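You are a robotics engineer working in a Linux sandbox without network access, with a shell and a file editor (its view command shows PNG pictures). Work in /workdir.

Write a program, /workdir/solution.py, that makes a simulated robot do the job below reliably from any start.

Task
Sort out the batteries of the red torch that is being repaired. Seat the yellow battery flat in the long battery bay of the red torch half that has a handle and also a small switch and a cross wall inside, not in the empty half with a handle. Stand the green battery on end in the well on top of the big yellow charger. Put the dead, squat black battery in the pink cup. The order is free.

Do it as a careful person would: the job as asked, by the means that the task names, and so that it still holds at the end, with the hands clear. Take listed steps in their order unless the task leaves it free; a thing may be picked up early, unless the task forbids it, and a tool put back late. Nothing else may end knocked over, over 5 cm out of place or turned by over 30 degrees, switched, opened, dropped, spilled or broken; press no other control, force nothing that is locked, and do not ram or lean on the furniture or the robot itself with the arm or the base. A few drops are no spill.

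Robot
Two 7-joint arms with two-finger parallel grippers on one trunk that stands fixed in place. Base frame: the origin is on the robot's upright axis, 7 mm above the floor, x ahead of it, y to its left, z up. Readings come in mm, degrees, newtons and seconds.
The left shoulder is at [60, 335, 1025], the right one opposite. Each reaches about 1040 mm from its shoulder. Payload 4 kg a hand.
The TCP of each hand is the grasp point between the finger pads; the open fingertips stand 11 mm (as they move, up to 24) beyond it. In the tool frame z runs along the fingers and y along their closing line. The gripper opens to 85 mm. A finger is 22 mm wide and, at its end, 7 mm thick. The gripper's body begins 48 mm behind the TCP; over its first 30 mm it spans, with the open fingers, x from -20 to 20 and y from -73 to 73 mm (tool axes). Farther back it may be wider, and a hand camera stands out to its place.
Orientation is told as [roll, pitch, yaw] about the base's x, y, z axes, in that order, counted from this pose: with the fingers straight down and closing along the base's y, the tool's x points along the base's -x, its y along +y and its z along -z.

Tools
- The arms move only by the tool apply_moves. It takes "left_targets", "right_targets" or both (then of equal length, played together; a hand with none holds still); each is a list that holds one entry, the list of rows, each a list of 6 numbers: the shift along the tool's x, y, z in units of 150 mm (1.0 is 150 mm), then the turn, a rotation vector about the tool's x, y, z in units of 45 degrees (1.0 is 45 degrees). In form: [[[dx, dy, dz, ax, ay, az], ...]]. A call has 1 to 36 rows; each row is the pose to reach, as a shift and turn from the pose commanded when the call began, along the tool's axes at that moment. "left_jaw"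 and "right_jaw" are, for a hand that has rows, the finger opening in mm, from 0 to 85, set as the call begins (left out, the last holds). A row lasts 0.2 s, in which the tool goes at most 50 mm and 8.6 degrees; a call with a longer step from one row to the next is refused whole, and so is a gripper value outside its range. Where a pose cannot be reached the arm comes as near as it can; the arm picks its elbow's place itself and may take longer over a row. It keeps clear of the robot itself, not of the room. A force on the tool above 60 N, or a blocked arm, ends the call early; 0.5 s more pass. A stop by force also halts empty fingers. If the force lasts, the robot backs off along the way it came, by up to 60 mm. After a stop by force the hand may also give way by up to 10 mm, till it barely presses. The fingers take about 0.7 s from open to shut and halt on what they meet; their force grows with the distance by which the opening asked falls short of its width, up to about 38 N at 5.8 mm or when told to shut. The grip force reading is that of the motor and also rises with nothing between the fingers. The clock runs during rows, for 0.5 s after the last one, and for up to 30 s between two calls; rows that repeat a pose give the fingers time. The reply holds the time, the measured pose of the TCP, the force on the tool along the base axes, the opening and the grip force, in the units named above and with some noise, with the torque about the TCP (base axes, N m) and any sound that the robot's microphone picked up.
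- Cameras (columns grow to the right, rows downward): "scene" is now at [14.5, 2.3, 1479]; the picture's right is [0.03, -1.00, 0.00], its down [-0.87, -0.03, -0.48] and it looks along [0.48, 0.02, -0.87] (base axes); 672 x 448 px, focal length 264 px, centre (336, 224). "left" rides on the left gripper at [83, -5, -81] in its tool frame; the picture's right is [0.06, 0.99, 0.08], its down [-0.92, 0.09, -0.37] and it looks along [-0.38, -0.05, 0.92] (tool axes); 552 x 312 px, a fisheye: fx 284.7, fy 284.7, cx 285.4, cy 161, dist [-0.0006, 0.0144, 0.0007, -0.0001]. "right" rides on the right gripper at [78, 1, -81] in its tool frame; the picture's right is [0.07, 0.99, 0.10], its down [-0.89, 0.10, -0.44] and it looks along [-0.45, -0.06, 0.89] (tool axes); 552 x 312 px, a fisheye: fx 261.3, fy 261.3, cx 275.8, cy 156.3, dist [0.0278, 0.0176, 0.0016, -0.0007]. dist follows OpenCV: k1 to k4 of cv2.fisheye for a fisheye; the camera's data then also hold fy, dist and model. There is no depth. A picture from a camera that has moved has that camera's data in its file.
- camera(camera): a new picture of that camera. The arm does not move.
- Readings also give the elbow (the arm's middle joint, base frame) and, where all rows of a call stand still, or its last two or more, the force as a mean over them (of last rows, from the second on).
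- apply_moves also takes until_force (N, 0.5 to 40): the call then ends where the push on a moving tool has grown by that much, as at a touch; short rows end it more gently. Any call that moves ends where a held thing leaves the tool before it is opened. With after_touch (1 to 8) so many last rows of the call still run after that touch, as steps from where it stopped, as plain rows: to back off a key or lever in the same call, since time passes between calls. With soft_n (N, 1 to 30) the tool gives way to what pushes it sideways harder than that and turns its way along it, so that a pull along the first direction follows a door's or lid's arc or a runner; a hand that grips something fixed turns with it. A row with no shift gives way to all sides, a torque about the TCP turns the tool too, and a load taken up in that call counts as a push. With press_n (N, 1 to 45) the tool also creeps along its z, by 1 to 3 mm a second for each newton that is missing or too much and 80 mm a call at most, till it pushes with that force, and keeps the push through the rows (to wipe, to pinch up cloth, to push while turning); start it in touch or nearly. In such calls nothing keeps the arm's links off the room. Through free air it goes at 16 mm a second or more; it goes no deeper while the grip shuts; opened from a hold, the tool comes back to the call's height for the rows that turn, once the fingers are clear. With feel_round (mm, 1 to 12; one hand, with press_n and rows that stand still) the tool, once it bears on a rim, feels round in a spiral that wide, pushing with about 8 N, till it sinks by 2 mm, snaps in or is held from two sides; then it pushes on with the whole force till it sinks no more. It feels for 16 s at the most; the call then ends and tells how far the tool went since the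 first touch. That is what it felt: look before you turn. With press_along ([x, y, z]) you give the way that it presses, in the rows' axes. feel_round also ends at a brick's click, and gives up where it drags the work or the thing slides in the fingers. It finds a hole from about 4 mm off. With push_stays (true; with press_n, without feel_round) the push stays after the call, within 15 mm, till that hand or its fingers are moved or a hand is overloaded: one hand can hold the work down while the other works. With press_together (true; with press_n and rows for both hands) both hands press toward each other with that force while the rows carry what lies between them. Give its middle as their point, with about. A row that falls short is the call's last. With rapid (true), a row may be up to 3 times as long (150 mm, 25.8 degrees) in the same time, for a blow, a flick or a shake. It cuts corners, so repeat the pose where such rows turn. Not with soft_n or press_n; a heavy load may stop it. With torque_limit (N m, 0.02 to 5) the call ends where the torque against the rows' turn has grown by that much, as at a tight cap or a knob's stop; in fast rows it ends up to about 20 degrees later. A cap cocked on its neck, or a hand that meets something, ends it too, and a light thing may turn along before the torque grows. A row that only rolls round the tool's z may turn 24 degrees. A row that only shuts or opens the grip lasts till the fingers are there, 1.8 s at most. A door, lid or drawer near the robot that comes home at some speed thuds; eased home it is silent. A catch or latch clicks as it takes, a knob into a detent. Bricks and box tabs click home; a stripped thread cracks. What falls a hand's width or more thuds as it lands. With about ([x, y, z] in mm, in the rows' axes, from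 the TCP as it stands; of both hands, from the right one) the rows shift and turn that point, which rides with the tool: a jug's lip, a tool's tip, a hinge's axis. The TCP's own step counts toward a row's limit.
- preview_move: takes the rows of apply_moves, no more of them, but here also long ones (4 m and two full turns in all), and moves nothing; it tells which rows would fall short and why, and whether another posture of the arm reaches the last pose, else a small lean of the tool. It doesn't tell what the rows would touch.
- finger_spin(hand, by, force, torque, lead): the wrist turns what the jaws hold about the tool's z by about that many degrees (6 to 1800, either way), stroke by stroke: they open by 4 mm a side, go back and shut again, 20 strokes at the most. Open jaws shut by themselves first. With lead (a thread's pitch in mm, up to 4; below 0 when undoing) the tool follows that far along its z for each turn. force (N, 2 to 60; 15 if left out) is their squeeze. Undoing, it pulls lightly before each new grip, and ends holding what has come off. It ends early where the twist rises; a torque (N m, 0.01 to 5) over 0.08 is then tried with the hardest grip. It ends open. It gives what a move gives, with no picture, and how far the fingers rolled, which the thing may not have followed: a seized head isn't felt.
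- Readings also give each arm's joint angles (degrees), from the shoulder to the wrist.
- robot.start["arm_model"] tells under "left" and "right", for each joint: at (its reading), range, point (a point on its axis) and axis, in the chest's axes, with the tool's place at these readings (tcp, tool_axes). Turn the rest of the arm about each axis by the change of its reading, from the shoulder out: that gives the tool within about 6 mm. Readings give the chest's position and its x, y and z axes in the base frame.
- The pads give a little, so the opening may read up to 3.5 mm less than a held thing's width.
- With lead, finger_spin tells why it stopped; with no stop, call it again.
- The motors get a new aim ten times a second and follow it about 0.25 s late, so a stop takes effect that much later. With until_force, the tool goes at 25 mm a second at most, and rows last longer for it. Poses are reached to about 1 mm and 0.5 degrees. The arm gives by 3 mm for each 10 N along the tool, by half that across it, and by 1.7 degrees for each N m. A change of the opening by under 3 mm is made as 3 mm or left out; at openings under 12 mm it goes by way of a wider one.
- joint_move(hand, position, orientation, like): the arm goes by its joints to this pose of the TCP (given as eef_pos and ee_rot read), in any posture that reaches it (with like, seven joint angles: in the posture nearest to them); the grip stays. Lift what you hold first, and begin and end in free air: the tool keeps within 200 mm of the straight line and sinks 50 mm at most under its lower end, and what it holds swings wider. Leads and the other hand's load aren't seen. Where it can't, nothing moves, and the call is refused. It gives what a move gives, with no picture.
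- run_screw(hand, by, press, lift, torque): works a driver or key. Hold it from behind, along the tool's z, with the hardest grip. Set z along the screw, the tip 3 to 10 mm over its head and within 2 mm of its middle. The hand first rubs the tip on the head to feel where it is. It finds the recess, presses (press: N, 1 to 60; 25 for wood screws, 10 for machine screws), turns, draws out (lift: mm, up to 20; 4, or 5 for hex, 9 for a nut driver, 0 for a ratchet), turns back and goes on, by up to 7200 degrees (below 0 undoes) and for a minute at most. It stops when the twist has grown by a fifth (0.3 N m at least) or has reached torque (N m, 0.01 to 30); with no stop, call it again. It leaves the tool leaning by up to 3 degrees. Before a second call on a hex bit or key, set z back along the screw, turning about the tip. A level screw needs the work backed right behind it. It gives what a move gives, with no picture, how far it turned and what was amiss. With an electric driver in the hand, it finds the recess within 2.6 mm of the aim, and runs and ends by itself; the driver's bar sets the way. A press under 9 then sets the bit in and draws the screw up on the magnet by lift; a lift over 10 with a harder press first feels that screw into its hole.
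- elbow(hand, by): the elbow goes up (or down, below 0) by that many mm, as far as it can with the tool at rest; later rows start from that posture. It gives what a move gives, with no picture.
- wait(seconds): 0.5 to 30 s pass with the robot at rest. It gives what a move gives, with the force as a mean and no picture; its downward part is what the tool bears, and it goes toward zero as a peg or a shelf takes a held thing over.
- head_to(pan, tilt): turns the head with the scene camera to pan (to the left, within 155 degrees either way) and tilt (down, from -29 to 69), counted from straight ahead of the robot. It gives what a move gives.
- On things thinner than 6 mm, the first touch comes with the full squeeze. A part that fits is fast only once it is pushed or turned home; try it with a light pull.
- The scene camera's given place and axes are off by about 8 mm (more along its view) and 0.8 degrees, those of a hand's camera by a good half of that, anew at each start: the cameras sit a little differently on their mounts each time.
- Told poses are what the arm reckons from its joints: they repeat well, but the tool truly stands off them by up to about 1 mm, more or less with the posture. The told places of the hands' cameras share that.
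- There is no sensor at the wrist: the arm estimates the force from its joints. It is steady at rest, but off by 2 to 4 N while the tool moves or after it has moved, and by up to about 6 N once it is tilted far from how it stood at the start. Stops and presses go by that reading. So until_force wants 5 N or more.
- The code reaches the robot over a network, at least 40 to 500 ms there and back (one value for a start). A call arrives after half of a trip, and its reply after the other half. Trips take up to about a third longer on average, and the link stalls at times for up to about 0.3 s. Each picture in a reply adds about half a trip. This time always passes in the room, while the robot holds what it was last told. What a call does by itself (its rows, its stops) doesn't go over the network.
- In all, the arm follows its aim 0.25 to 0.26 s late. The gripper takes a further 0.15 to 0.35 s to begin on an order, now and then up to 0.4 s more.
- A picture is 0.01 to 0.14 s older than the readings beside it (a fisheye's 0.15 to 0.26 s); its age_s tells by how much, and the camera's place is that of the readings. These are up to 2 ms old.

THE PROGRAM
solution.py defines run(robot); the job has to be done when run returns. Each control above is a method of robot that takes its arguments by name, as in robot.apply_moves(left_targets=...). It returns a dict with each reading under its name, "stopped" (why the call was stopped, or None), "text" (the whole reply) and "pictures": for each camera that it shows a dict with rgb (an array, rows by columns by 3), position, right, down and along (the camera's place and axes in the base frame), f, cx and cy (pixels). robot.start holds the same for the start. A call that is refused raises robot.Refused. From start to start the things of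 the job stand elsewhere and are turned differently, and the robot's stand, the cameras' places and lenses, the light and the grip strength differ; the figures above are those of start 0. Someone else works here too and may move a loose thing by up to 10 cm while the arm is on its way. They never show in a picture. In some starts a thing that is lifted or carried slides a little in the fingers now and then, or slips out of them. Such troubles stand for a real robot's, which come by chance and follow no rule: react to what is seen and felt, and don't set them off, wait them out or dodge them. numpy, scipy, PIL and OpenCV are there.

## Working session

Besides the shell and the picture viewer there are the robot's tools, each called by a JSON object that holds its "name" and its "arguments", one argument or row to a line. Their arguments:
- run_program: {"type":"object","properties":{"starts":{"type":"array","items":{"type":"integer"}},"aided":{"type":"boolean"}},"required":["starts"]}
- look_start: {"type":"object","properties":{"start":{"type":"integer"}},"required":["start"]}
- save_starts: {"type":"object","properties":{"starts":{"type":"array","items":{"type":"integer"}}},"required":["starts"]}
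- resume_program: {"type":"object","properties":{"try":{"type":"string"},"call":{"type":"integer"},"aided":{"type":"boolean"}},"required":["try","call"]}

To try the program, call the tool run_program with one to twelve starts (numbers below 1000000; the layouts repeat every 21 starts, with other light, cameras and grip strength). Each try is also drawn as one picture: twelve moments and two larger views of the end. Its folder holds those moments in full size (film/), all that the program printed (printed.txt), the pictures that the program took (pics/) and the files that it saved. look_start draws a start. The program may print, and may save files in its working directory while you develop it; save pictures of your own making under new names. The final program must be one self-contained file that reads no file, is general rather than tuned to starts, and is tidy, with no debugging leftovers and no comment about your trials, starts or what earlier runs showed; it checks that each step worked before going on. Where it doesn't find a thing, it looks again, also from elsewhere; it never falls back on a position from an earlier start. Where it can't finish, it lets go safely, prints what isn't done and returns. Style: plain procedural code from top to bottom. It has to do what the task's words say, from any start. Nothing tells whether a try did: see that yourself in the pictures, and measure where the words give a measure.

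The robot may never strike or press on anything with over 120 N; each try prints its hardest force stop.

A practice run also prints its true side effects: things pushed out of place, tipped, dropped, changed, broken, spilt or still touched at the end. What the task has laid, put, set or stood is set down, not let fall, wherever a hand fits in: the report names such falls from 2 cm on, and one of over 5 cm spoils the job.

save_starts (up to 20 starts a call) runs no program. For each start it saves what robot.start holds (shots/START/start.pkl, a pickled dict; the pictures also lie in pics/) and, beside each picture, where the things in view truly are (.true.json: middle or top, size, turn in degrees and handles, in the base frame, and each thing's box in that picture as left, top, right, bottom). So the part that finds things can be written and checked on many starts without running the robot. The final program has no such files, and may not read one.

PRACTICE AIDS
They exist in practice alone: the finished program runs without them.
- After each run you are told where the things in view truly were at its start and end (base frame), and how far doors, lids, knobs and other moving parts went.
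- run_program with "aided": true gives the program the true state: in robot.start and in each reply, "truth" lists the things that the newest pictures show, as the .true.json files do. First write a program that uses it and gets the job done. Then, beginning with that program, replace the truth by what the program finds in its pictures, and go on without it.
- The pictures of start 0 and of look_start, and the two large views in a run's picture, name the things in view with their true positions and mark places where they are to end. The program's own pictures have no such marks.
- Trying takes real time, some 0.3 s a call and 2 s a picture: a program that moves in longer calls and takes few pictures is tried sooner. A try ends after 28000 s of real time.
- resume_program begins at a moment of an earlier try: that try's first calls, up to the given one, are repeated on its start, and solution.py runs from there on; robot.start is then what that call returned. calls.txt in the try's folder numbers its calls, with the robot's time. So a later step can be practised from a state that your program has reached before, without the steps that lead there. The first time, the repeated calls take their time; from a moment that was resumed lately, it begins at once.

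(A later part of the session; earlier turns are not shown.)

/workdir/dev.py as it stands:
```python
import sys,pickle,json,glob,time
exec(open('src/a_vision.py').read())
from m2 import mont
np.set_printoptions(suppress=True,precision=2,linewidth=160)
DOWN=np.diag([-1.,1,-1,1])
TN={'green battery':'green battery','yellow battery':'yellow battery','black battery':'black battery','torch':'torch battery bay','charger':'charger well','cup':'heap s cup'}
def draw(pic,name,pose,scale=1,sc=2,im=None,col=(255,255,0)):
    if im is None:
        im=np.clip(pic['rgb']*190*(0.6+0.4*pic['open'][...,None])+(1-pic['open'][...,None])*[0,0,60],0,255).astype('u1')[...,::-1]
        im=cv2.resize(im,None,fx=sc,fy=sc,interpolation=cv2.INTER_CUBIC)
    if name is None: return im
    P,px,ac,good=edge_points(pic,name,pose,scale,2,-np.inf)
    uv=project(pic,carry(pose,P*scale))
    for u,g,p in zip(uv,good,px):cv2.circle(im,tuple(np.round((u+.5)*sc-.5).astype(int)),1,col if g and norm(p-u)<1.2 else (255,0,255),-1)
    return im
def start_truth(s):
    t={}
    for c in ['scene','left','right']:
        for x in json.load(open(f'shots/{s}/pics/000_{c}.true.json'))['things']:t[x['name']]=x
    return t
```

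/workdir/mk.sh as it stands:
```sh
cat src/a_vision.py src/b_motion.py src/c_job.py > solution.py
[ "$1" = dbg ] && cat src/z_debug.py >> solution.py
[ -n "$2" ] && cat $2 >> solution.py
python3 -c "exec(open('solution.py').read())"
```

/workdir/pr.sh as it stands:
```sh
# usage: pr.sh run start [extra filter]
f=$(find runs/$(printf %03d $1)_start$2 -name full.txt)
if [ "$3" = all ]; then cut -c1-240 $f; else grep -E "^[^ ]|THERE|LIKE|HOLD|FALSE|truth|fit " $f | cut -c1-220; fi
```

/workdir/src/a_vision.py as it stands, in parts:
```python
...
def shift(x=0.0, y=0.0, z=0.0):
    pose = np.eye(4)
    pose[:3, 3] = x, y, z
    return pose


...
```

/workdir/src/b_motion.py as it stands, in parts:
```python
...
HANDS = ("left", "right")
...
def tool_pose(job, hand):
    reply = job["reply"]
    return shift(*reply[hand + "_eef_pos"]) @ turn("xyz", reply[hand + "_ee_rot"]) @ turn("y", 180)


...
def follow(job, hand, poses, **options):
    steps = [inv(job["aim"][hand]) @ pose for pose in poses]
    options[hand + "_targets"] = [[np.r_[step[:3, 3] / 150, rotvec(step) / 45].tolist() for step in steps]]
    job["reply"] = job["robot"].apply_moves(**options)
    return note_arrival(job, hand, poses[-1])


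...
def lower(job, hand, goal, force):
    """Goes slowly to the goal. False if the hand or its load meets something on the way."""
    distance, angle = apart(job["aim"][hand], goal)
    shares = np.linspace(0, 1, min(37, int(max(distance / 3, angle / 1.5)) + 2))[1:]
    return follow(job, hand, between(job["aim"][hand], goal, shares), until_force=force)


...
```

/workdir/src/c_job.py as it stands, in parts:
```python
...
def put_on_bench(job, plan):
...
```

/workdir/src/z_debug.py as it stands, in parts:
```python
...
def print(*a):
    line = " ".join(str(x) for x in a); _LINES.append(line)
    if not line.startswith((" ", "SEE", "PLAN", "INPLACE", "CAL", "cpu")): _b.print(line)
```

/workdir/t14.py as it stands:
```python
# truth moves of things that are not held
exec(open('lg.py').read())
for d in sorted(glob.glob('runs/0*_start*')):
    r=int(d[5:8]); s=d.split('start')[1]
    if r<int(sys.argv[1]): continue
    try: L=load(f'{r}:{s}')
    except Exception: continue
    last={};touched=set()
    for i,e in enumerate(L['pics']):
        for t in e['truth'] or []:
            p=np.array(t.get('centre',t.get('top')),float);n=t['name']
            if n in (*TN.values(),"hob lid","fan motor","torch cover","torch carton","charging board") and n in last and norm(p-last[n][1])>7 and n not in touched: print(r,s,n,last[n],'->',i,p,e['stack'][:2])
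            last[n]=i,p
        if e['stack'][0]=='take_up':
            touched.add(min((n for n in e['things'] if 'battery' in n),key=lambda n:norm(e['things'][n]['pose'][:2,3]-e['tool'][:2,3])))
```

{"name": "run_program", "arguments": {
  "starts": [26,27,32,35,36,37,38,39],
  "aided": true
}}

```text
start 26: the program ran to its end; ended at 771 s after 380 calls; force stops 0; side effects: none; picture: runs/016_start26/film.png
truly, at the start (base frame, mm): yellow battery middle [634.0, -137.0, 775.0], turned -7.0 degrees; torch battery bay top [518.0, 243.0, 765.0], turned -78.0 degrees; green battery middle [565.0, 384.0, 775.0], turned 15.0 degrees; charger well top [583.0, 670.0, 791.0], turned 73.0 degrees; tool stand middle [1160.0, 215.0, 786.0], turned 108.0 degrees; black battery middle [584.0, -201.0, 777.0], turned -96.0 degrees; heap s cup top [642.0, -422.0, 764.0], turned -78.0 degrees; motor shaft middle [648.0, -67.0, 796.0], turned to 0.0 degrees (shut 0.0, open 360.0); red wire middle [583.0, -88.0, 761.0]; motor cable middle [558.0, -10.0, 762.0]; fan motor middle [657.0, 1.0, 811.0], turned -98.0 degrees; motor lead middle [574.0, -13.0, 764.0]; torch case middle [543.0, 227.0, 773.0], turned -78.0 degrees; motor lead middle [538.0, 52.0, 759.0]; charging board middle [629.0, -72.0, 763.0], turned -23.0 degrees; mains cable middle [536.0, -220.0, 742.0]
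truly, at the end (base frame, mm): yellow battery middle [519.0, 248.0, 780.0], turned -78.0 degrees; torch battery bay top [519.0, 247.0, 765.0], turned -78.0 degrees; green battery middle [583.0, 673.0, 839.0], turned -123.0 degrees; tool stand middle [1160.0, 215.0, 786.0], turned 108.0 degrees; black battery middle [643.0, -421.0, 789.0], turned 178.0 degrees; heap s cup top [642.0, -422.0, 764.0], turned -78.0 degrees
truly, parts that move: motor shaft turns from 0 (shut) to 360 (open) degrees: 0 at the start, 0 to 0 on the way, 0 at the end; charger switch slides from 0 (shut) to 12 (open) mm: 0 at the start, 0 to 0 on the way, -0 at the end; meter power key slides from 0 (shut) to 2 (open) mm: -0 at the start, -0 to -0 on the way, -0 at the end; carton flap turns from 0 (shut) to 150 (open) degrees: -0 at the start, -0 to -0 on the way, -0 at the end; plus contact spring slides from 0 (shut) to 3 (open) mm: -0 at the start, -0 to 1 on the way, 1 at the end; tool drawer slides from 0 (shut) to 260 (open) mm: -0 at the start, -0 to -0 on the way, -0 at the end; minus contact spring slides from 0 (shut) to 3 (open) mm: -0 at the start, -0 to -0 on the way, -0 at the end; torch switch slides from 0 (shut) to 8 (open) mm: 0 at the start, 0 to 0 on the way, 0 at the end
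The yellow battery slipped out of the fingers.
The black battery slipped out of the fingers.
The black battery slipped out of the fingers.
Done: the green battery into the charger.
Done: the yellow battery into the torch.
Done: the black battery into the cup.

start 27: the program ran to its end; ended at 598 s after 284 calls; force stops 0; side effects: none; picture: runs/016_start27/film.png
truly, at the start (base frame, mm): yellow battery middle [628.0, -245.0, 771.0], turned -15.0 degrees; torch battery bay top [621.0, 117.0, 761.0], turned -93.0 degrees; green battery middle [604.0, 248.0, 771.0], turned -18.0 degrees; tool stand middle [1318.0, 254.0, 782.0], turned -102.0 degrees; black battery middle [570.0, -302.0, 773.0], turned -104.0 degrees; heap s cup top [592.0, -527.0, 760.0], turned -107.0 degrees; torch case middle [641.0, 96.0, 769.0], turned -93.0 degrees; motor cable middle [583.0, -123.0, 767.0]; red wire middle [584.0, -190.0, 758.0]; motor shaft middle [651.0, -178.0, 793.0], turned to 0.0 degrees (shut 0.0, open 360.0); motor lead middle [582.0, -111.0, 759.0]; mains cable middle [519.0, -314.0, 738.0]; motor lead middle [559.0, -73.0, 755.0]; fan motor middle [670.0, -111.0, 807.0], turned -106.0 degrees; torch strap middle [554.0, -360.0, 757.0], its own corners [[601.0, -410.0, 757.0], [525.0, -297.0, 757.0], [508.0, -309.0, 754.0], [584.0, -421.0, 757.0]], 100% lying open; charging board middle [632.0, -181.0, 759.0], turned -31.0 degrees
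truly, at the end (base frame, mm): yellow battery middle [622.0, 122.0, 776.0], turned -93.0 degrees; torch battery bay top [622.0, 121.0, 761.0], turned -93.0 degrees; green battery middle [665.0, 570.0, 835.0], turned 115.0 degrees; charger well top [665.0, 570.0, 787.0], turned -66.0 degrees; tool stand middle [1318.0, 254.0, 782.0], turned -102.0 degrees; black battery middle [592.0, -528.0, 785.0], turned 146.0 degrees; heap s cup top [593.0, -529.0, 760.0], turned -107.0 degrees; charger switch middle [577.0, 593.0, 836.0], slid to 0.0 (shut 0.0, open 12.0); plastic cup middle [593.0, -529.0, 801.0], turned -107.0 degrees
truly, parts that move: motor shaft turns from 0 (shut) to 360 (open) degrees: 0 at the start, 0 to 0 on the way, 0 at the end; charger switch slides from 0 (shut) to 12 (open) mm: 0 at the start, 0 to 0 on the way, 0 at the end; carton flap turns from 0 (shut) to 150 (open) degrees: -0 at the start, -0 to -0 on the way, -0 at the end; meter power key slides from 0 (shut) to 2 (open) mm: -0 at the start, -0 to -0 on the way, -0 at the end; plus contact spring slides from 0 (shut) to 3 (open) mm: -0 at the start, -0 to -0 on the way, -0 at the end; minus contact spring slides from 0 (shut) to 3 (open) mm: -0 at the start, -0 to -0 on the way, -0 at the end; tool drawer slides from 0 (shut) to 260 (open) mm: -0 at the start, -0 to -0 on the way, -0 at the end; torch switch slides from 0 (shut) to 8 (open) mm: 0 at the start, 0 to 0 on the way, 0 at the end
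The green battery slipped out of the fingers.
Done: the green battery into the charger.
Done: the yellow battery into the torch.
Done: the black battery into the cup.

start 32: the program ran to its end; ended at 499 s after 258 calls; force stops 0; side effects: none; picture: runs/016_start32/film.png
truly, at the start (base frame, mm): yellow battery middle [609.0, -202.0, 777.0], turned -13.0 degrees; torch battery bay top [591.0, 160.0, 767.0], turned -91.0 degrees; green battery middle [573.0, 287.0, 777.0], turned 168.0 degrees; tool stand middle [1187.0, 425.0, 788.0], turned 83.0 degrees; black battery middle [552.0, -260.0, 779.0], turned -102.0 degrees; heap s cup top [613.0, -455.0, 766.0], turned -73.0 degrees; black wire middle [554.0, -143.0, 764.0]; red wire middle [563.0, -147.0, 764.0]; motor shaft middle [630.0, -134.0, 799.0], turned to 0.0 degrees (shut 0.0, open 360.0); motor cable middle [545.0, -65.0, 764.0]; motor lead middle [576.0, -85.0, 771.0]; fan motor middle [646.0, -67.0, 814.0], turned -104.0 degrees; motor lead middle [534.0, -31.0, 762.0]; charging board middle [611.0, -137.0, 765.0], turned -29.0 degrees; mains cable middle [502.0, -274.0, 744.0]; torch strap middle [538.0, -319.0, 763.0], its own corners [[587.0, -367.0, 763.0], [507.0, -257.0, 763.0], [491.0, -269.0, 760.0], [570.0, -379.0, 764.0]], 100% lying open
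truly, at the end (base frame, mm): yellow battery middle [591.0, 162.0, 782.0], turned -91.0 degrees; torch battery bay top [591.0, 161.0, 767.0], turned -91.0 degrees; green battery middle [708.0, 466.0, 841.0], turned -82.0 degrees; charger well top [707.0, 467.0, 793.0], turned -83.0 degrees; tool stand middle [1187.0, 425.0, 788.0], turned 83.0 degrees; black battery middle [614.0, -455.0, 791.0], turned 180.0 degrees; heap s cup top [614.0, -455.0, 766.0], turned -73.0 degrees; charger switch middle [630.0, 514.0, 842.0], slid to 0.0 (shut 0.0, open 12.0)
truly, parts that move: motor shaft turns from 0 (shut) to 360 (open) degrees: 0 at the start, 0 to 0 on the way, 0 at the end; charger switch slides from 0 (shut) to 12 (open) mm: 0 at the start, 0 to 0 on the way, 0 at the end; carton flap turns from 0 (shut) to 150 (open) degrees: -0 at the start, -0 to -0 on the way, -0 at the end; meter power key slides from 0 (shut) to 2 (open) mm: -0 at the start, -0 to -0 on the way, -0 at the end; tool drawer slides from 0 (shut) to 260 (open) mm: -0 at the start, -0 to -0 on the way, -0 at the end; iron mains switch turns from -12 (shut) to 12 (open) degrees: -12 at the start, -12 to -12 on the way, -12 at the end; minus contact spring slides from 0 (shut) to 3 (open) mm: -0 at the start, -0 to -0 on the way, -0 at the end; plus contact spring slides from 0 (shut) to 3 (open) mm: -0 at the start, -0 to -0 on the way, -0 at the end
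Done: the green battery into the charger.
Done: the yellow battery into the torch.
Done: the black battery into the cup.

start 35: the program ran to its end; ended at 696 s after 345 calls; force stops 0; side effects: none; picture: runs/016_start35/film.png
truly, at the start (base frame, mm): yellow battery middle [580.0, -143.0, 772.0], turned -7.0 degrees; torch battery bay top [528.0, 216.0, 762.0], turned -85.0 degrees; green battery middle [509.0, 370.0, 772.0], turned 8.0 degrees; charger well top [499.0, 619.0, 788.0], turned -171.0 degrees; tool stand middle [1182.0, 230.0, 783.0], turned 168.0 degrees; black battery middle [529.0, -206.0, 774.0], turned -96.0 degrees; heap s cup top [611.0, -394.0, 761.0], turned -80.0 degrees; torch case middle [551.0, 198.0, 770.0], turned -85.0 degrees; torch switch middle [504.0, 122.0, 773.0], slid to 0.0 (shut 0.0, open 8.0); fan motor middle [607.0, 13.0, 804.0], turned -99.0 degrees; motor lead middle [491.0, 19.0, 756.0]; cable offcut middle [661.0, 77.0, 760.0]; pink wire middle [510.0, 474.0, 758.0]; multimeter middle [738.0, 335.0, 780.0], turned 112.0 degrees; motor lead middle [513.0, -15.0, 759.0]; motor cable middle [512.0, -19.0, 760.0]
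truly, at the end (base frame, mm): yellow battery middle [527.0, 219.0, 777.0], turned -85.0 degrees; torch battery bay top [527.0, 218.0, 762.0], turned -85.0 degrees; green battery middle [502.0, 620.0, 836.0], turned -169.0 degrees; charger well top [499.0, 619.0, 788.0], turned -171.0 degrees; tool stand middle [1182.0, 230.0, 783.0], turned 168.0 degrees; black battery middle [613.0, -395.0, 786.0], turned 180.0 degrees; heap s cup top [611.0, -394.0, 761.0], turned -80.0 degrees; charger switch middle [544.0, 698.0, 837.0], slid to 0.0 (shut 0.0, open 12.0); battery charger middle [500.0, 645.0, 795.0], turned -169.0 degrees
truly, parts that move: torch switch slides from 0 (shut) to 8 (open) mm: 0 at the start, 0 to 0 on the way, 0 at the end; motor shaft turns from 0 (shut) to 360 (open) degrees: 0 at the start, 0 to 0 on the way, 0 at the end; charger switch slides from 0 (shut) to 12 (open) mm: 0 at the start, 0 to 0 on the way, 0 at the end; carton flap turns from 0 (shut) to 150 (open) degrees: -0 at the start, -0 to -0 on the way, -0 at the end; meter power key slides from 0 (shut) to 2 (open) mm: -0 at the start, -0 to -0 on the way, -0 at the end; plus contact spring slides from 0 (shut) to 3 (open) mm: -0 at the start, -0 to 1.1 on the way, 1 at the end; tool drawer slides from 0 (shut) to 260 (open) mm: -0 at the start, -0 to -0 on the way, -0 at the end; iron mains switch turns from -12 (shut) to 12 (open) degrees: -12 at the start, -12 to -12 on the way, -12 at the end
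The yellow battery slipped out of the fingers.
The yellow battery slipped out of the fingers.
The black battery slipped out of the fingers.
Done: the green battery into the charger.
Done: the yellow battery into the torch.
Done: the black battery into the cup.

start 36: the program ran to its end; ended at 596 s after 263 calls; force stops 0; side effects: none; picture: runs/016_start36/film.png
truly, at the start (base frame, mm): yellow battery middle [659.0, -206.0, 766.0], turned -7.0 degrees; torch battery bay top [605.0, 153.0, 756.0], turned -85.0 degrees; green battery middle [585.0, 311.0, 766.0], turned -7.0 degrees; charger well top [598.0, 601.0, 782.0], turned -136.0 degrees; tool stand middle [1246.0, 191.0, 777.0], turned 118.0 degrees; black battery middle [609.0, -269.0, 768.0], turned -96.0 degrees; heap s cup top [680.0, -464.0, 755.0], turned -68.0 degrees; motor cable middle [581.0, -74.0, 753.0]; motor lead middle [615.0, -89.0, 759.0]; motor shaft middle [673.0, -136.0, 788.0], turned to 0.0 degrees (shut 0.0, open 360.0); fan motor middle [683.0, -67.0, 802.0], turned -98.0 degrees; motor lead middle [565.0, -15.0, 750.0]; torch case middle [628.0, 134.0, 764.0], turned -85.0 degrees; charging board middle [654.0, -141.0, 754.0], turned -23.0 degrees; mains cable middle [560.0, -289.0, 733.0]
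truly, at the end (base frame, mm): yellow battery middle [605.0, 158.0, 771.0], turned -85.0 degrees; torch battery bay top [605.0, 157.0, 756.0], turned -85.0 degrees; green battery middle [598.0, 601.0, 829.0], turned -135.0 degrees; charger well top [598.0, 601.0, 782.0], turned -136.0 degrees; tool stand middle [1246.0, 191.0, 777.0], turned 118.0 degrees; black battery middle [680.0, -460.0, 780.0], turned 180.0 degrees; heap s cup top [680.0, -464.0, 755.0], turned -68.0 degrees
truly, parts that move: motor shaft turns from 0 (shut) to 360 (open) degrees: 0 at the start, 0 to 0 on the way, 0 at the end; carton flap turns from 0 (shut) to 150 (open) degrees: -0 at the start, -0 to -0 on the way, -0 at the end; meter power key slides from 0 (shut) to 2 (open) mm: -0 at the start, -0 to -0 on the way, -0 at the end; charger switch slides from 0 (shut) to 12 (open) mm: 0 at the start, 0 to 0 on the way, 0 at the end; plus contact spring slides from 0 (shut) to 3 (open) mm: -0 at the start, -0 to -0 on the way, -0 at the end; tool drawer slides from 0 (shut) to 260 (open) mm: 0 at the start, 0 to 0 on the way, 0 at the end; minus contact spring slides from 0 (shut) to 3 (open) mm: -0 at the start, -0 to -0 on the way, -0 at the end; torch switch slides from 0 (shut) to 8 (open) mm: 0 at the start, 0 to 0 on the way, 0 at the end
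Done: the green battery into the charger.
Done: the yellow battery into the torch.
Done: the black battery into the cup.

start 37: the program ran to its end; ended at 632 s after 272 calls; force stops 0; side effects: none; picture: runs/016_start37/film.png
truly, at the start (base frame, mm): yellow battery middle [664.0, -168.0, 776.0], turned -5.0 degrees; torch battery bay top [597.0, 189.0, 766.0], turned -83.0 degrees; green battery middle [570.0, 349.0, 776.0], turned 15.0 degrees; charger well top [599.0, 635.0, 792.0], turned -160.0 degrees; tool stand middle [1257.0, 357.0, 787.0], turned -136.0 degrees; black battery middle [616.0, -233.0, 778.0], turned -94.0 degrees; heap s cup top [677.0, -429.0, 765.0], turned -75.0 degrees; torch case middle [621.0, 171.0, 774.0], turned -83.0 degrees; pink wire middle [568.0, 446.0, 762.0]; black cable middle [480.0, 476.0, 741.0]; yellow wire middle [473.0, 456.0, 704.0]; motor lead middle [574.0, -17.0, 762.0]; multimeter middle [802.0, 317.0, 784.0], turned 115.0 degrees; motor cable middle [589.0, -47.0, 763.0]
truly, at the end (base frame, mm): yellow battery middle [595.0, 192.0, 781.0], turned -83.0 degrees; torch battery bay top [595.0, 191.0, 766.0], turned -83.0 degrees; green battery middle [598.0, 635.0, 840.0], turned 103.0 degrees; charger well top [599.0, 635.0, 792.0], turned -160.0 degrees; tool stand middle [1257.0, 357.0, 787.0], turned -136.0 degrees; black battery middle [676.0, -428.0, 790.0], turned 179.0 degrees; heap s cup top [676.0, -429.0, 765.0], turned -75.0 degrees
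truly, parts that move: carton flap turns from 0 (shut) to 150 (open) degrees: -0 at the start, -0 to -0 on the way, -0 at the end; meter power key slides from 0 (shut) to 2 (open) mm: -0 at the start, -0 to -0 on the way, -0 at the end; charger switch slides from 0 (shut) to 12 (open) mm: 0 at the start, 0 to 0 on the way, 0 at the end; plus contact spring slides from 0 (shut) to 3 (open) mm: -0 at the start, -0 to -0 on the way, -0 at the end; minus contact spring slides from 0 (shut) to 3 (open) mm: -0 at the start, -0 to -0 on the way, -0 at the end; tool drawer slides from 0 (shut) to 260 (open) mm: -0 at the start, -0 to -0 on the way, -0 at the end; motor shaft turns from 0 (shut) to 360 (open) degrees: 0 at the start, 0 to 0 on the way, 0 at the end; torch switch slides from 0 (shut) to 8 (open) mm: 0 at the start, 0 to 0 on the way, 0 at the end
Done: the green battery into the charger.
Done: the yellow battery into the torch.
Done: the black battery into the cup.

start 38: the program ran to its end; ended at 723 s after 349 calls; force stops 0; side effects: none; picture: runs/016_start38/film.png
truly, at the start (base frame, mm): yellow battery middle [612.0, -178.0, 779.0], turned -9.0 degrees; torch battery bay top [574.0, 182.0, 769.0], turned -87.0 degrees; green battery middle [565.0, 326.0, 779.0], turned -102.0 degrees; tool stand middle [1227.0, 431.0, 790.0], turned -44.0 degrees; black battery middle [559.0, -240.0, 781.0], turned -98.0 degrees; heap s cup top [618.0, -424.0, 768.0], turned -71.0 degrees; torch case middle [596.0, 163.0, 777.0], turned -87.0 degrees; motor cable middle [541.0, -45.0, 766.0]; motor lead middle [527.0, -4.0, 763.0]; motor lead middle [559.0, -57.0, 768.0]
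truly, at the end (base frame, mm): yellow battery middle [575.0, 188.0, 784.0], turned -88.0 degrees; torch battery bay top [575.0, 187.0, 769.0], turned -88.0 degrees; green battery middle [601.0, 635.0, 843.0], turned 39.0 degrees; charger well top [603.0, 637.0, 795.0], turned -144.0 degrees; tool stand middle [1227.0, 431.0, 790.0], turned -44.0 degrees; black battery middle [618.0, -423.0, 793.0], turned 179.0 degrees; heap s cup top [617.0, -424.0, 768.0], turned -71.0 degrees
truly, parts that move: carton flap turns from 0 (shut) to 150 (open) degrees: -0 at the start, -0 to -0 on the way, -0 at the end; charger switch slides from 0 (shut) to 12 (open) mm: 0 at the start, 0 to 0 on the way, 0 at the end; meter power key slides from 0 (shut) to 2 (open) mm: -0 at the start, -0 to -0 on the way, -0 at the end; tool drawer slides from 0 (shut) to 260 (open) mm: -0 at the start, -0 to -0 on the way, -0 at the end; iron mains switch turns from -12 (shut) to 12 (open) degrees: -12 at the start, -12 to -12 on the way, -12 at the end; motor shaft turns from 0 (shut) to 360 (open) degrees: 0 at the start, 0 to 0 on the way, 0 at the end; minus contact spring slides from 0 (shut) to 3 (open) mm: -0 at the start, -0 to -0 on the way, -0 at the end; plus contact spring slides from 0 (shut) to 3 (open) mm: -0 at the start, -0 to -0 on the way, -0 at the end
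The green battery slipped out of the fingers.
The yellow battery slipped out of the fingers.
The yellow battery slipped out of the fingers.
Done: the green battery into the charger.
Done: the yellow battery into the torch.
Done: the black battery into the cup.

start 39: the program ran to its end; ended at 504 s after 257 calls; force stops 0; side effects: none; picture: runs/016_start39/film.png
truly, at the start (base frame, mm): yellow battery middle [651.0, -105.0, 780.0], turned -6.0 degrees; torch battery bay top [588.0, 252.0, 769.0], turned -84.0 degrees; green battery middle [564.0, 408.0, 780.0], turned -3.0 degrees; tool stand middle [1214.0, 394.0, 791.0], turned 22.0 degrees; black battery middle [602.0, -170.0, 782.0], turned -95.0 degrees; heap s cup top [699.0, -356.0, 769.0], turned -87.0 degrees; torch case middle [611.0, 234.0, 778.0], turned -84.0 degrees; torch switch middle [566.0, 157.0, 781.0], slid to 0.0 (shut 0.0, open 8.0); pink wire middle [561.0, 509.0, 765.0]; black cable middle [474.0, 541.0, 745.0]; charger switch middle [475.0, 652.0, 844.0], slid to 0.0 (shut 0.0, open 12.0); motor lead middle [576.0, 30.0, 767.0]; yellow wire middle [466.0, 521.0, 707.0]; motor cable middle [570.0, 24.0, 767.0]; fan motor middle [671.0, 33.0, 816.0], turned -97.0 degrees; wooden block middle [676.0, 72.0, 771.0], turned -97.0 degrees
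truly, at the end (base frame, mm): yellow battery middle [586.0, 257.0, 784.0], turned -84.0 degrees; torch battery bay top [586.0, 255.0, 769.0], turned -84.0 degrees; green battery middle [560.0, 677.0, 843.0], turned -35.0 degrees; charger well top [563.0, 675.0, 795.0], turned -37.0 degrees; tool stand middle [1214.0, 394.0, 791.0], turned 22.0 degrees; black battery middle [700.0, -355.0, 793.0], turned 178.0 degrees; heap s cup top [699.0, -355.0, 769.0], turned -87.0 degrees; charger switch middle [475.0, 652.0, 844.0], slid to 0.0 (shut 0.0, open 12.0); battery charger middle [543.0, 658.0, 802.0], turned -35.0 degrees
truly, parts that move: torch switch slides from 0 (shut) to 8 (open) mm: 0 at the start, 0 to 0 on the way, 0 at the end; charger switch slides from 0 (shut) to 12 (open) mm: 0 at the start, 0 to 0 on the way, 0 at the end; carton flap turns from 0 (shut) to 150 (open) degrees: -0 at the start, -0 to -0 on the way, -0 at the end; meter power key slides from 0 (shut) to 2 (open) mm: -0 at the start, -0 to -0 on the way, -0 at the end; tool drawer slides from 0 (shut) to 260 (open) mm: -0 at the start, -0 to -0 on the way, -0 at the end; motor shaft turns from 0 (shut) to 360 (open) degrees: 0 at the start, 0 to 0 on the way, 0 at the end; minus contact spring slides from 0 (shut) to 3 (open) mm: -0 at the start, -0 to 1 on the way, 1 at the end; plus contact spring slides from 0 (shut) to 3 (open) mm: -0 at the start, -0 to 1 on the way, 1 at the end
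Done: the green battery into the charger.
Done: the yellow battery into the torch.
Done: the black battery into the cup.
```

```bash
cd /workdir && cat > ev.sh <<'EOF'
# usage: ev.sh run : unusual events
for d in runs/$(printf %03d $1)_*; do echo "== $d"; grep -E "FALSE|REFUSED|LIKE|THERE.*False|^[^ ]" $d/full.txt | grep -vE "^(SEE|PLAN|INPLACE|CAL|Done|cpu|The .* slipped)" | grep -vE "lower<put_on_bench.*e\[.* [0-7]\.[0-9 ]\].*TOUCH" | sed -E 's/stopped( in row [0-9]+)? \((left|right) hand\): //; s/the held thing left the tool/LOST/; s/ j\[[^]]*\]//; s/ F\[[^]]*\]//; s/FALSE//' | cut -c1-130; done
EOF
bash ev.sh 16; python3 - <<'EOF'
t=open('/workdir/t14.py').read().replace('>7 and','>(7 if "torch b" in n else 2) and')
open('/workdir/t14.py','w').write(t)
EOF
python3 t14.py 16 | cut -c1-140 | head -20
```

```text
== runs/016_start26
  mv c97 t199.6 lower<put_in_well l [579.2 656.6 871. ] e[ 0.6  0.3 41.5] 0.2 w44.0  TOUCH 
  mv c106 t211.9 lower<put_in_well l [580.1 660.5 871.5] e[-0.1  0.1 42.1] 0.5 w44.0  TOUCH 
  mv c115 t224.0 lower<put_in_well l [578.9 655.5 871.8] e[-0.2  0.7 42.6] 0.4 w44.0  TOUCH 
  mv c159 t322.6 lower<put_in_well l [579.9 658.7 870.3] e[-0.2  0.5  7.1] 0.2 w44.0  TOUCH 
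  mv c197 t397.7 go<cross l [ 629.  -136.5  930.5] e[ -0.2  -0.2 -33.3] 0.3 w1.3  LOST 
  mv c237 t488.4 lower<put_in_bay l [516.  251.5 806.7] e[-0.1  2.2  3.3] 1.5 w44.0  TOUCH 
   THERE black battery p51 False 37/80 40/80 37/80 36/80 38/80 d[0. 0. 0.] r-0.0 <[ 582.9 -200.7  777.2] yaw-6.1 upz+ lean0.0>
  mv c294 t604.7 go<cross r [ 591.9 -201.5  840.9] e[ 0.2 -0.   0.9] 0.2 w32.3  LOST 
  mv c318 t656.6 cross<travel r [ 596.  -181.5  857.7] e[-0.4  1.   0.6] 0.3 w9.6  LOST 
== runs/016_start27
  mv c89 t187.7 go<cross l [571.6 258.5 888. ] e[ 0.2  0.9 -0. ] 0.3 w33.5  LOST 
  mv c170 t367.9 lower<put_in_bay l [621.8 129.9 800.1] e[-0.5  5.7  6. ] 7.5 w44.1  TOUCH 
== runs/016_start32
  mv c146 t294.3 lower<put_in_bay l [592.1 171.4 806.3] e[ 1.  -0.3  5.4] 0.4 w44.0  TOUCH 
== runs/016_start35
  mv c139 t281.4 go<cross l [ 576.8 -143.2  926.9] e[  0.5   0.1 -43.4] 0.4 w0.0  LOST 
  mv c169 t343.4 go<cross l [ 576.2 -142.7  927. ] e[ -0.2   0.1 -21.9] 0.3 w23.1  LOST 
  mv c208 t431.2 lower<put_in_bay l [527.6 219.5 810.5] e[ 0.2 -0.3 -0.1] 0.2 w44.1  TOUCH 
  mv c247 t508.3 go<cross r [ 537.4 -206.8  837.4] e[-0.1 -0.2 -0. ] 0.1 w15.1  LOST 
== runs/016_start36
  mv c149 t350.5 lower<put_in_bay l [604.7 166.1 793.9] e[0.6 5.4 7.4] 6.3 w44.0  TOUCH 
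== runs/016_start37
  mv c149 t364.3 lower<put_in_bay l [597.4 200.6 809.9] e[0.2 2.  2.3] 1.1 w44.0  TOUCH 
== runs/016_start38
  mv c91 t192.7 cross<travel l [578.7 434.3 924.7] e[-0.8 -6.8 -2.5] 2.2 w2.3  LOST 
  mv c165 t347.1 go<cross l [ 605.6 -177.2  934.7] e[  0.2  -0.4 -41.3] 0.4 w19.1  LOST 
  mv c196 t411.2 go<cross l [ 605.4 -177.2  934.6] e[  0.2  -0.  -38.6] 0.2 w10.7  LOST 
  mv c237 t501.2 lower<put_in_bay l [573.4 192.2 807.2] e[0.7 5.5 6.8] 6.5 w44.1  TOUCH 
== runs/016_start39
  mv c145 t295.8 lower<put_in_bay l [587.2 259.4 808.2] e[0. 5. 6.] 5.0 w44.2  TOUCH 
16 26 torch cover (61, array([ 702., -255.,  773.])) -> 62 [ 706. -256.  773.] ['view_spot', 'locate']
16 27 heap s cup (49, array([ 592., -527.,  760.])) -> 50 [ 593. -529.  760.] ['view_spot', 'locate']
```

```bash
cd /workdir && bash pr.sh 16 26 | sed -n '1,32p' | cut -c1-175;  bash pr.sh 16 26 | grep -E "SEE black|truth.*black" | cut -c1-130; bash pr.sh 16 38 | grep -E "SEE green" | cut -c1-130; python3 lg.py 16:26 1.4 22 23 24 51
```

```text
CAL 758.0 (760, 3942) 760.17 [[-0.77, -2.94, -4.3, 0.11, -0.24, -0.41], [2.34, -1.52, 0.36, 0.3, -0.2, 0.04]]
SEE charger [17, 18] [579.6 685.1 760.2] (0.902, <[583.2 669.4 760.2] yaw75.3 upz+ lean0.0>, 0.994)
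INPLACE green battery False 
SEE green battery [19, 20] [561.9 396.6 775.2] (0.977, <[565.1 384.6 775.2] yaw14.6 upz+ lean0.0>, 1)
PLAN {cost:12.8, hand:left, grip:<[-33.5   0.   11.7] yaw0.0 upz- lean30.0>, width:44, goal:<[ 0.   0.  79.5] yaw180.0 upx- lean0.0>, name:green battery, target:charger, heigh
     truth 21 green b [565 384 775] 15 0; charger [583 670 791] 73 
   THERE green battery p21 True 78/80 79/80 77/80 77/80 77/80 d[ 0.2 -0.5  0.2] r0.1 <[565.3 384.1 775.4] yaw14.7 upz+ lean0.0>
     truth 22 green b [583 671 908] 72 94; charger [583 670 791] 73 
   HOLD green battery p22 None 51/52 51/52 51/52 42/54 26/52 24/62 14/37 d[-0.5  0.1  2. ] r[ 0.  -0.7 -0. ] <[583.1 671.4 906.9] yaw-104.7 upx- lean0.8>
   THERE charger p22 True 82/98 86/98 81/98 78/98 89/99 d[-0.7  0.1  0.1] r-0.4 <[582.5 669.5 760.3] yaw74.9 upz+ lean0.0>
  mv c97 t199.6 lower<put_in_well l [579.2 656.6 871. ] e[ 0.6  0.3 41.5] 0.2 j[ -7  42   1 104  90  50  39] F[1.2, -1.7, -0.8] w44.0 FALSE stopped in row 13 (left hand): TOUC
     truth 23 green b [583 673 909] 72 93; charger [583 669 791] 73 
   HOLD green battery p23 None 51/52 51/52 50/52 39/54 29/52 17/62 14/38 d[-0.4 -0.1  0.3] r[ 0.  -1.8 -0. ] <[583.4 673.3 908.1] yaw-105.0 upx- lean1.9>
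   THERE charger p23 True 81/96 81/96 81/96 77/95 89/96 d[-0.  -0.1  0.1] r-0.2 <[582.5 669.3 760.4] yaw74.7 upz+ lean0.0>
  mv c106 t211.9 lower<put_in_well l [580.1 660.5 871.5] e[-0.1  0.1 42.1] 0.5 j[ -8  41   1 103  88  49  42] F[-0.1, -2.2, -2.3] w44.0 FALSE stopped in row 13 (left hand): TO
     truth 24 green b [581 666 909] 76 91; charger [583 670 791] 73 
   HOLD green battery p24 None 50/52 52/52 50/52 39/54 31/52 18/64 15/42 d[0.  0.  0.2] r[ 0.  -1.7 -0. ] <[581.5 666.2 908. ] yaw-105.5 upx- lean1.8>
   THERE charger p24 True 90/106 96/106 90/105 87/107 83/105 d[ 0.4  0.9 -0.1] r-0.1 <[582.9 670.2 760.3] yaw74.6 upz+ lean0.0>
  mv c115 t224.0 lower<put_in_well l [578.9 655.5 871.8] e[-0.2  0.7 42.6] 0.4 j[ -9  40   1 103  87  47  44] F[2.3, -0.1, -0.5] w44.0 FALSE stopped in row 13 (left hand): TOU
     truth 25 green b [565 385 799] 15 2; charger [583 669 791] 73 
   HOLD green battery p25 None 46/54 49/54 52/52 39/55 28/52 18/64 15/42 d[-0.2 -0.2  1. ] r[-0.   2.6 -0. ] <[565.9 385.  799.5] yaw14.8 upz+ lean2.7>
  mv c126 t251.5 lower<put_on_bench l [531.7 375.2 786.7] e[-0.2 -0.6  3.8] 0.6 j[ -29   45  -40  131  125   39 -129] F[1.1, -1.8, -0.5] w44.0 FALSE stopped in row 10 (left ha
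SEE charger [26, 27] [582.9 670.2 760.3] (0.891, <[583.  668.8 760.2] yaw75.3 upz+ lean0.0>, 0.994)
INPLACE green battery False 
SEE green battery [28, 29] [565.7 384.4 775.6] (0.973, <[565.  384.1 775.2] yaw14.8 upz+ lean0.0>, 1)
PLAN {cost:13.1, hand:left, grip:<[-33.5   0.   11.7] yaw0.0 upz- lean30.0>, width:44, goal:<[ 0.   0.  79.5] yaw180.0 upx- lean0.0>, name:green battery, target:charger, heigh
     truth 30 green b [565 384 775] 15 0; charger [583 669 791] 73 
   THERE green battery p30 True 76/80 78/80 79/80 77/80 77/80 d[ 0.3 -0.1  0.5] r-0.1 <[565.3 384.  775.6] yaw14.8 upz+ lean0.0>
     truth 31 green b [583 670 908] -28 90; charger [583 669 791] 73 
   HOLD green battery p31 None 51/52 51/52 51/52 22/54 49/52 28/60 14/37 d[0.  0.2 0.6] r[-0.  -0.1  0. ] <[583.4 669.7 907.1] yaw-104.7 upx- lean0.2>
   THERE charger p31 True 88/98 90/98 87/98 79/98 89/98 d[-0.1  1.6 -0.2] r-0.4 <[582.9 670.5 760. ] yaw74.9 upz+ lean0.0>
  mv c159 t322.6 lower<put_in_well l [579.9 658.7 870.3] e[-0.2  0.5  7.1] 0.2 j[ -7  47   2 105  95  51  32] F[0.5, -0.9, -0.5] w44.0 FALSE stopped in row 24 (left hand): TOU
SEE black battery [49, 50] [ 570.  -188.   783.2] (0.821, <[ 582.9 -200.7  777.2] yaw-6.1 upz+ lean0.0>, 0.989)
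     truth 51 black b [ 584 -201  777] -96 0; heap s  [ 642 -422  764] -78 
SEE black battery [54, 55] [ 582.9 -200.7  777.2] (0.769, <[ 583.1 -200.5  777.2] yaw-5.8 upz+ lean0.0>, 0.987)
     truth 56 black b [ 584 -201  777] -96 0; heap s  [ 642 -422  764] -78 
SEE black battery [59, 60] [ 583.1 -200.6  828.1] (0.828, <[ 584.7 -197.7  777.2] yaw-5.8 upz+ lean0.0>, 0.992)
     truth 61 black b [ 585 -198  778] -96 1; heap s  [ 642 -422  764] -78 
SEE black battery [64, 65] [ 593.2 -184.6  842.3] (0.721, <[ 591.2 -209.2  783.2] yaw-4.0 upx+ lean0.0>, 1.01)
     truth 66 black b [ 591 -209  785] -94 90
     truth 67 black b [ 642 -421  890] 179 90; heap s  [ 642 -422  764] -78 
SEE green battery [19, 20] [569.7 352.1 779. ] (0.916, <[565.4 327.  779. ] yaw-101.8 upz+ lean0.0>, 1.01)
SEE green battery [24, 25] [568.5 398.3 901. ] (0.96, <[565.5 407.  779. ] yaw-109.6 upz+ lean0.0>, 1.01)
```

View /workdir/v/a.png

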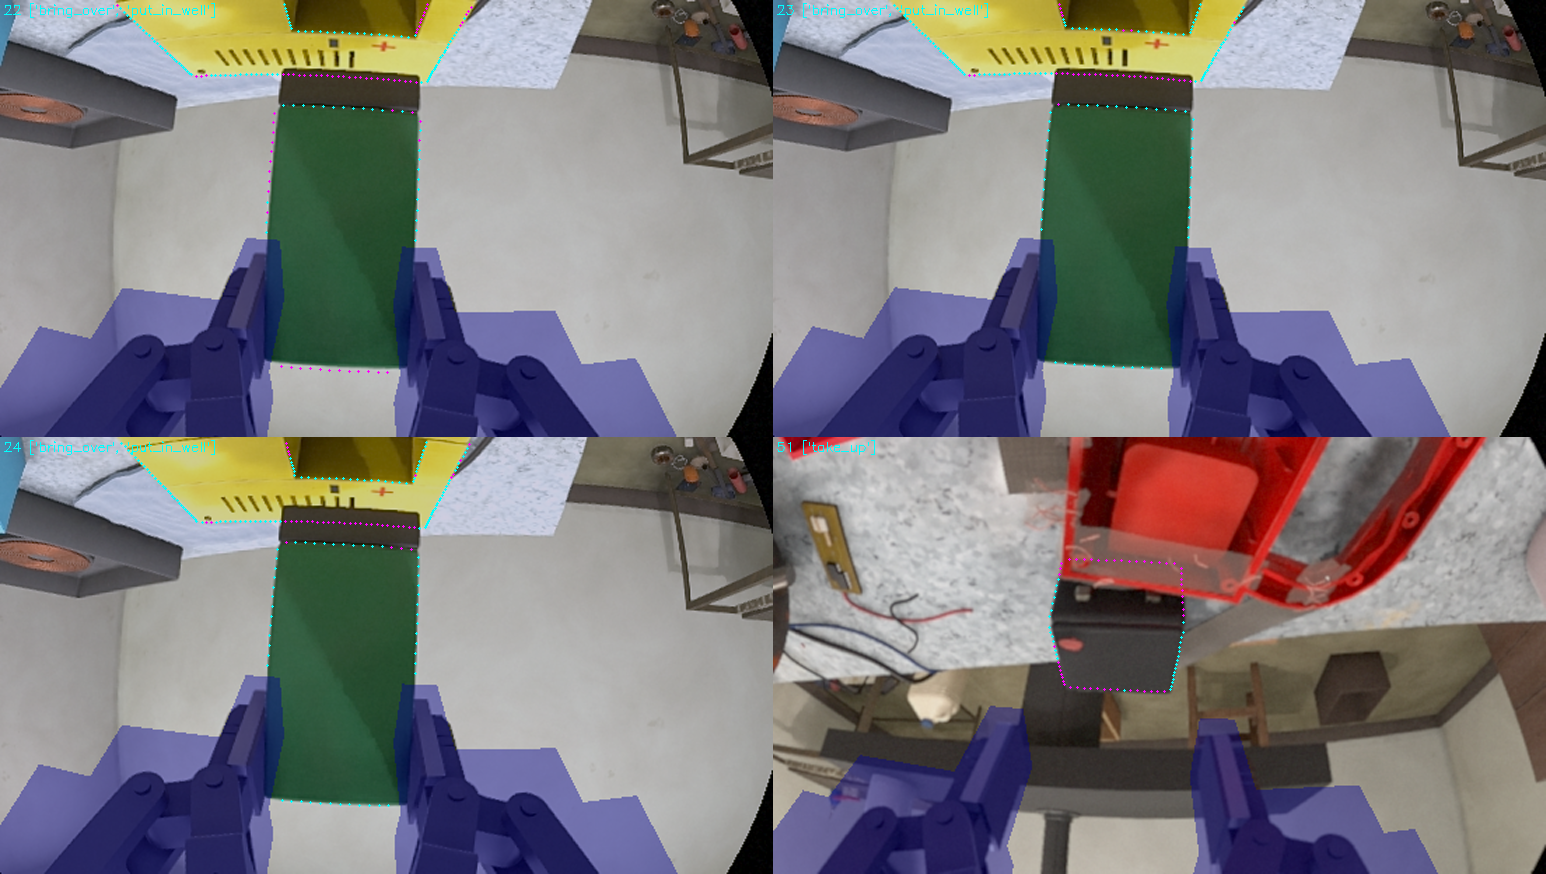

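```bash
cd /workdir && sed -n '95,99p' runs/016_start26/calls.txt | cut -c1-200; cat > src/x_feel.py <<'EOF'
def run(robot):
    job = {"robot": robot, "reply": robot.start}
    job["aim"] = {hand: tool_pose(job, hand) for hand in HANDS}
    h = "left"; print(job["aim"][h][:3, 3], robot.start["t"])
    follow(job, h, [job["aim"][h]] * 10, press_n=8, feel_round=6, press_along=(-job["aim"][h][2, :3]).tolist())
    print(job["reply"]["text"][:900])
    print(job["reply"]["stopped"], job["aim"][h][:3, 3])
    print(lower(job, h, shift(z=871 - job["aim"][h][2, 3]) @ job["aim"][h], 7), job["aim"][h][:3, 3], job["reply"]["left_force"])
EOF
bash mk.sh no src/x_feel.py
```

```text
95 195.0 s camera
96 196.4 s apply_moves
97 199.6 s apply_moves
98 200.8 s wait
99 202.6 s apply_moves
```

{"name": "resume_program", "arguments": {
  "try": "016_start26",
  "call": 97,
  "aided": true
}}

```text
start 26: the program ran to its end; ended at 208 s after 2 calls; force stops 0; side effects: battery spare is still touched; picture: runs/017_start26/film.png
truly, at the start (base frame, mm): yellow battery middle [634.0, -137.0, 775.0], turned -7.0 degrees; torch battery bay top [518.0, 243.0, 765.0], turned -78.0 degrees; green battery middle [565.0, 384.0, 775.0], turned 15.0 degrees; charger well top [583.0, 670.0, 791.0], turned 73.0 degrees; tool stand middle [1160.0, 215.0, 786.0], turned 108.0 degrees; black battery middle [584.0, -201.0, 777.0], turned -96.0 degrees; heap s cup top [642.0, -422.0, 764.0], turned -78.0 degrees; motor shaft middle [648.0, -67.0, 796.0], turned to 0.0 degrees (shut 0.0, open 360.0); red wire middle [583.0, -88.0, 761.0]; motor cable middle [558.0, -10.0, 762.0]; fan motor middle [657.0, 1.0, 811.0], turned -98.0 degrees; motor lead middle [574.0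, -13.0, 764.0]; torch case middle [543.0, 227.0, 773.0], turned -78.0 degrees; motor lead middle [538.0, 52.0, 759.0]; charging board middle [629.0, -72.0, 763.0], turned -23.0 degrees; mains cable middle [536.0, -220.0, 742.0]
truly, at the end (base frame, mm): yellow battery middle [634.0, -137.0, 775.0], turned -7.0 degrees; torch battery bay top [518.0, 243.0, 765.0], turned -78.0 degrees; green battery middle [585.0, 666.0, 839.0], turned 75.0 degrees; tool stand middle [1160.0, 215.0, 786.0], turned 108.0 degrees; black battery middle [584.0, -201.0, 777.0], turned -96.0 degrees; heap s cup top [642.0, -422.0, 764.0], turned -78.0 degrees; battery charger middle [605.0, 658.0, 798.0], turned 75.0 degrees; charger switch middle [635.0, 595.0, 840.0], slid to 0.0 (shut 0.0, open 12.0); charger cord middle [542.0, 706.0, 774.0]; pink wire middle [556.0, 479.0, 761.0]; charger plug middle [645.0, 845.0, 802.0], turned -85.0 degrees; black cable middle [469.0, 513.0, 740.0]; yellow wire middle [461.0, 493.0, 703.0]; carton flap middle [840.0, 579.0, 824.0], turned to -0.0 degrees (shut 0.0, open 150.0); torch carton middle [838.0, 582.0, 792.0], turned -54.0 degrees; bench rag middle [807.0, 827.0, 763.0], its own corners [[712.0, 915.0, 763.0], [730.0, 728.0, 763.0], [897.0, 743.0, 765.0], [879.0, 929.0, 763.0]], 100% lying open
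truly, parts that move: motor shaft turns from 0 (shut) to 360 (open) degrees: 0 at the start, 0 to 0 on the way, 0 at the end; charger switch slides from 0 (shut) to 12 (open) mm: 0 at the start, 0 to 0 on the way, 0 at the end; carton flap turns from 0 (shut) to 150 (open) degrees: -0 at the start, -0 to -0 on the way, -0 at the end; tool drawer slides from 0 (shut) to 260 (open) mm: -0 at the start, -0 to -0 on the way, -0 at the end
[579.9 656.8 912.6] 199.6
t: 206.9
left_eef_pos: [581.8, 653.5, 872.6]
left_ee_rot: [0.1, -58.8, 75.3]
left_force: [-0.6, -1.9, 0.3]
left_mean force: [0.75, -1.43, 1.49]
left_ft_torque: [0.13, 0.25, 0.3]
left_grip_width: 44.0
left_grip_force: 25.7
left_joint angles: [-7.0, 47.4, 2.3, 104.1, 92.8, 50.5, 33.8]
left_elbow: [367.1, 372.9, 1308.9]
right_eef_pos: [380.3, -500.3, 1190.1]
right_ee_rot: [0.2, -0.1, 179.9]
right_force: [0.1, -0.7, 0.9]
right_mean force: [0.24, -0.65, 0.87]
right_ft_torque: [0.12, -0.05, 0.02]
right_grip_width: 85.1
right_grip_force: 0.1
right_joint angles: [-24.3, 7.2, 4.4, 72.3, -0.3, 100.5, 28.5]
right_elbow: [106.0, -356.9, 1442.1]
left joints allow a turn about the tool's z of: [140.0, -210.0]
the left tool went since the first touch: [2.0, -3.1, -39.8]
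chest position: [0.0, 0.0, 1024.8]
chest axes: [[1.0, 0.0, 0.0], [0.0, 1.0, 0.0], [0.0, 0.0, 1.0]]
head pan, tilt: [-0.1, 50.0]
stoppe
stopped in row 10 (left hand): it sank and bears again, or is held from two sides; the commanded pose is now the measured one [581.8 653.5 872.6]
True [581.72 653.46 871.56] [-0.3, -1.9, 1.9]
```

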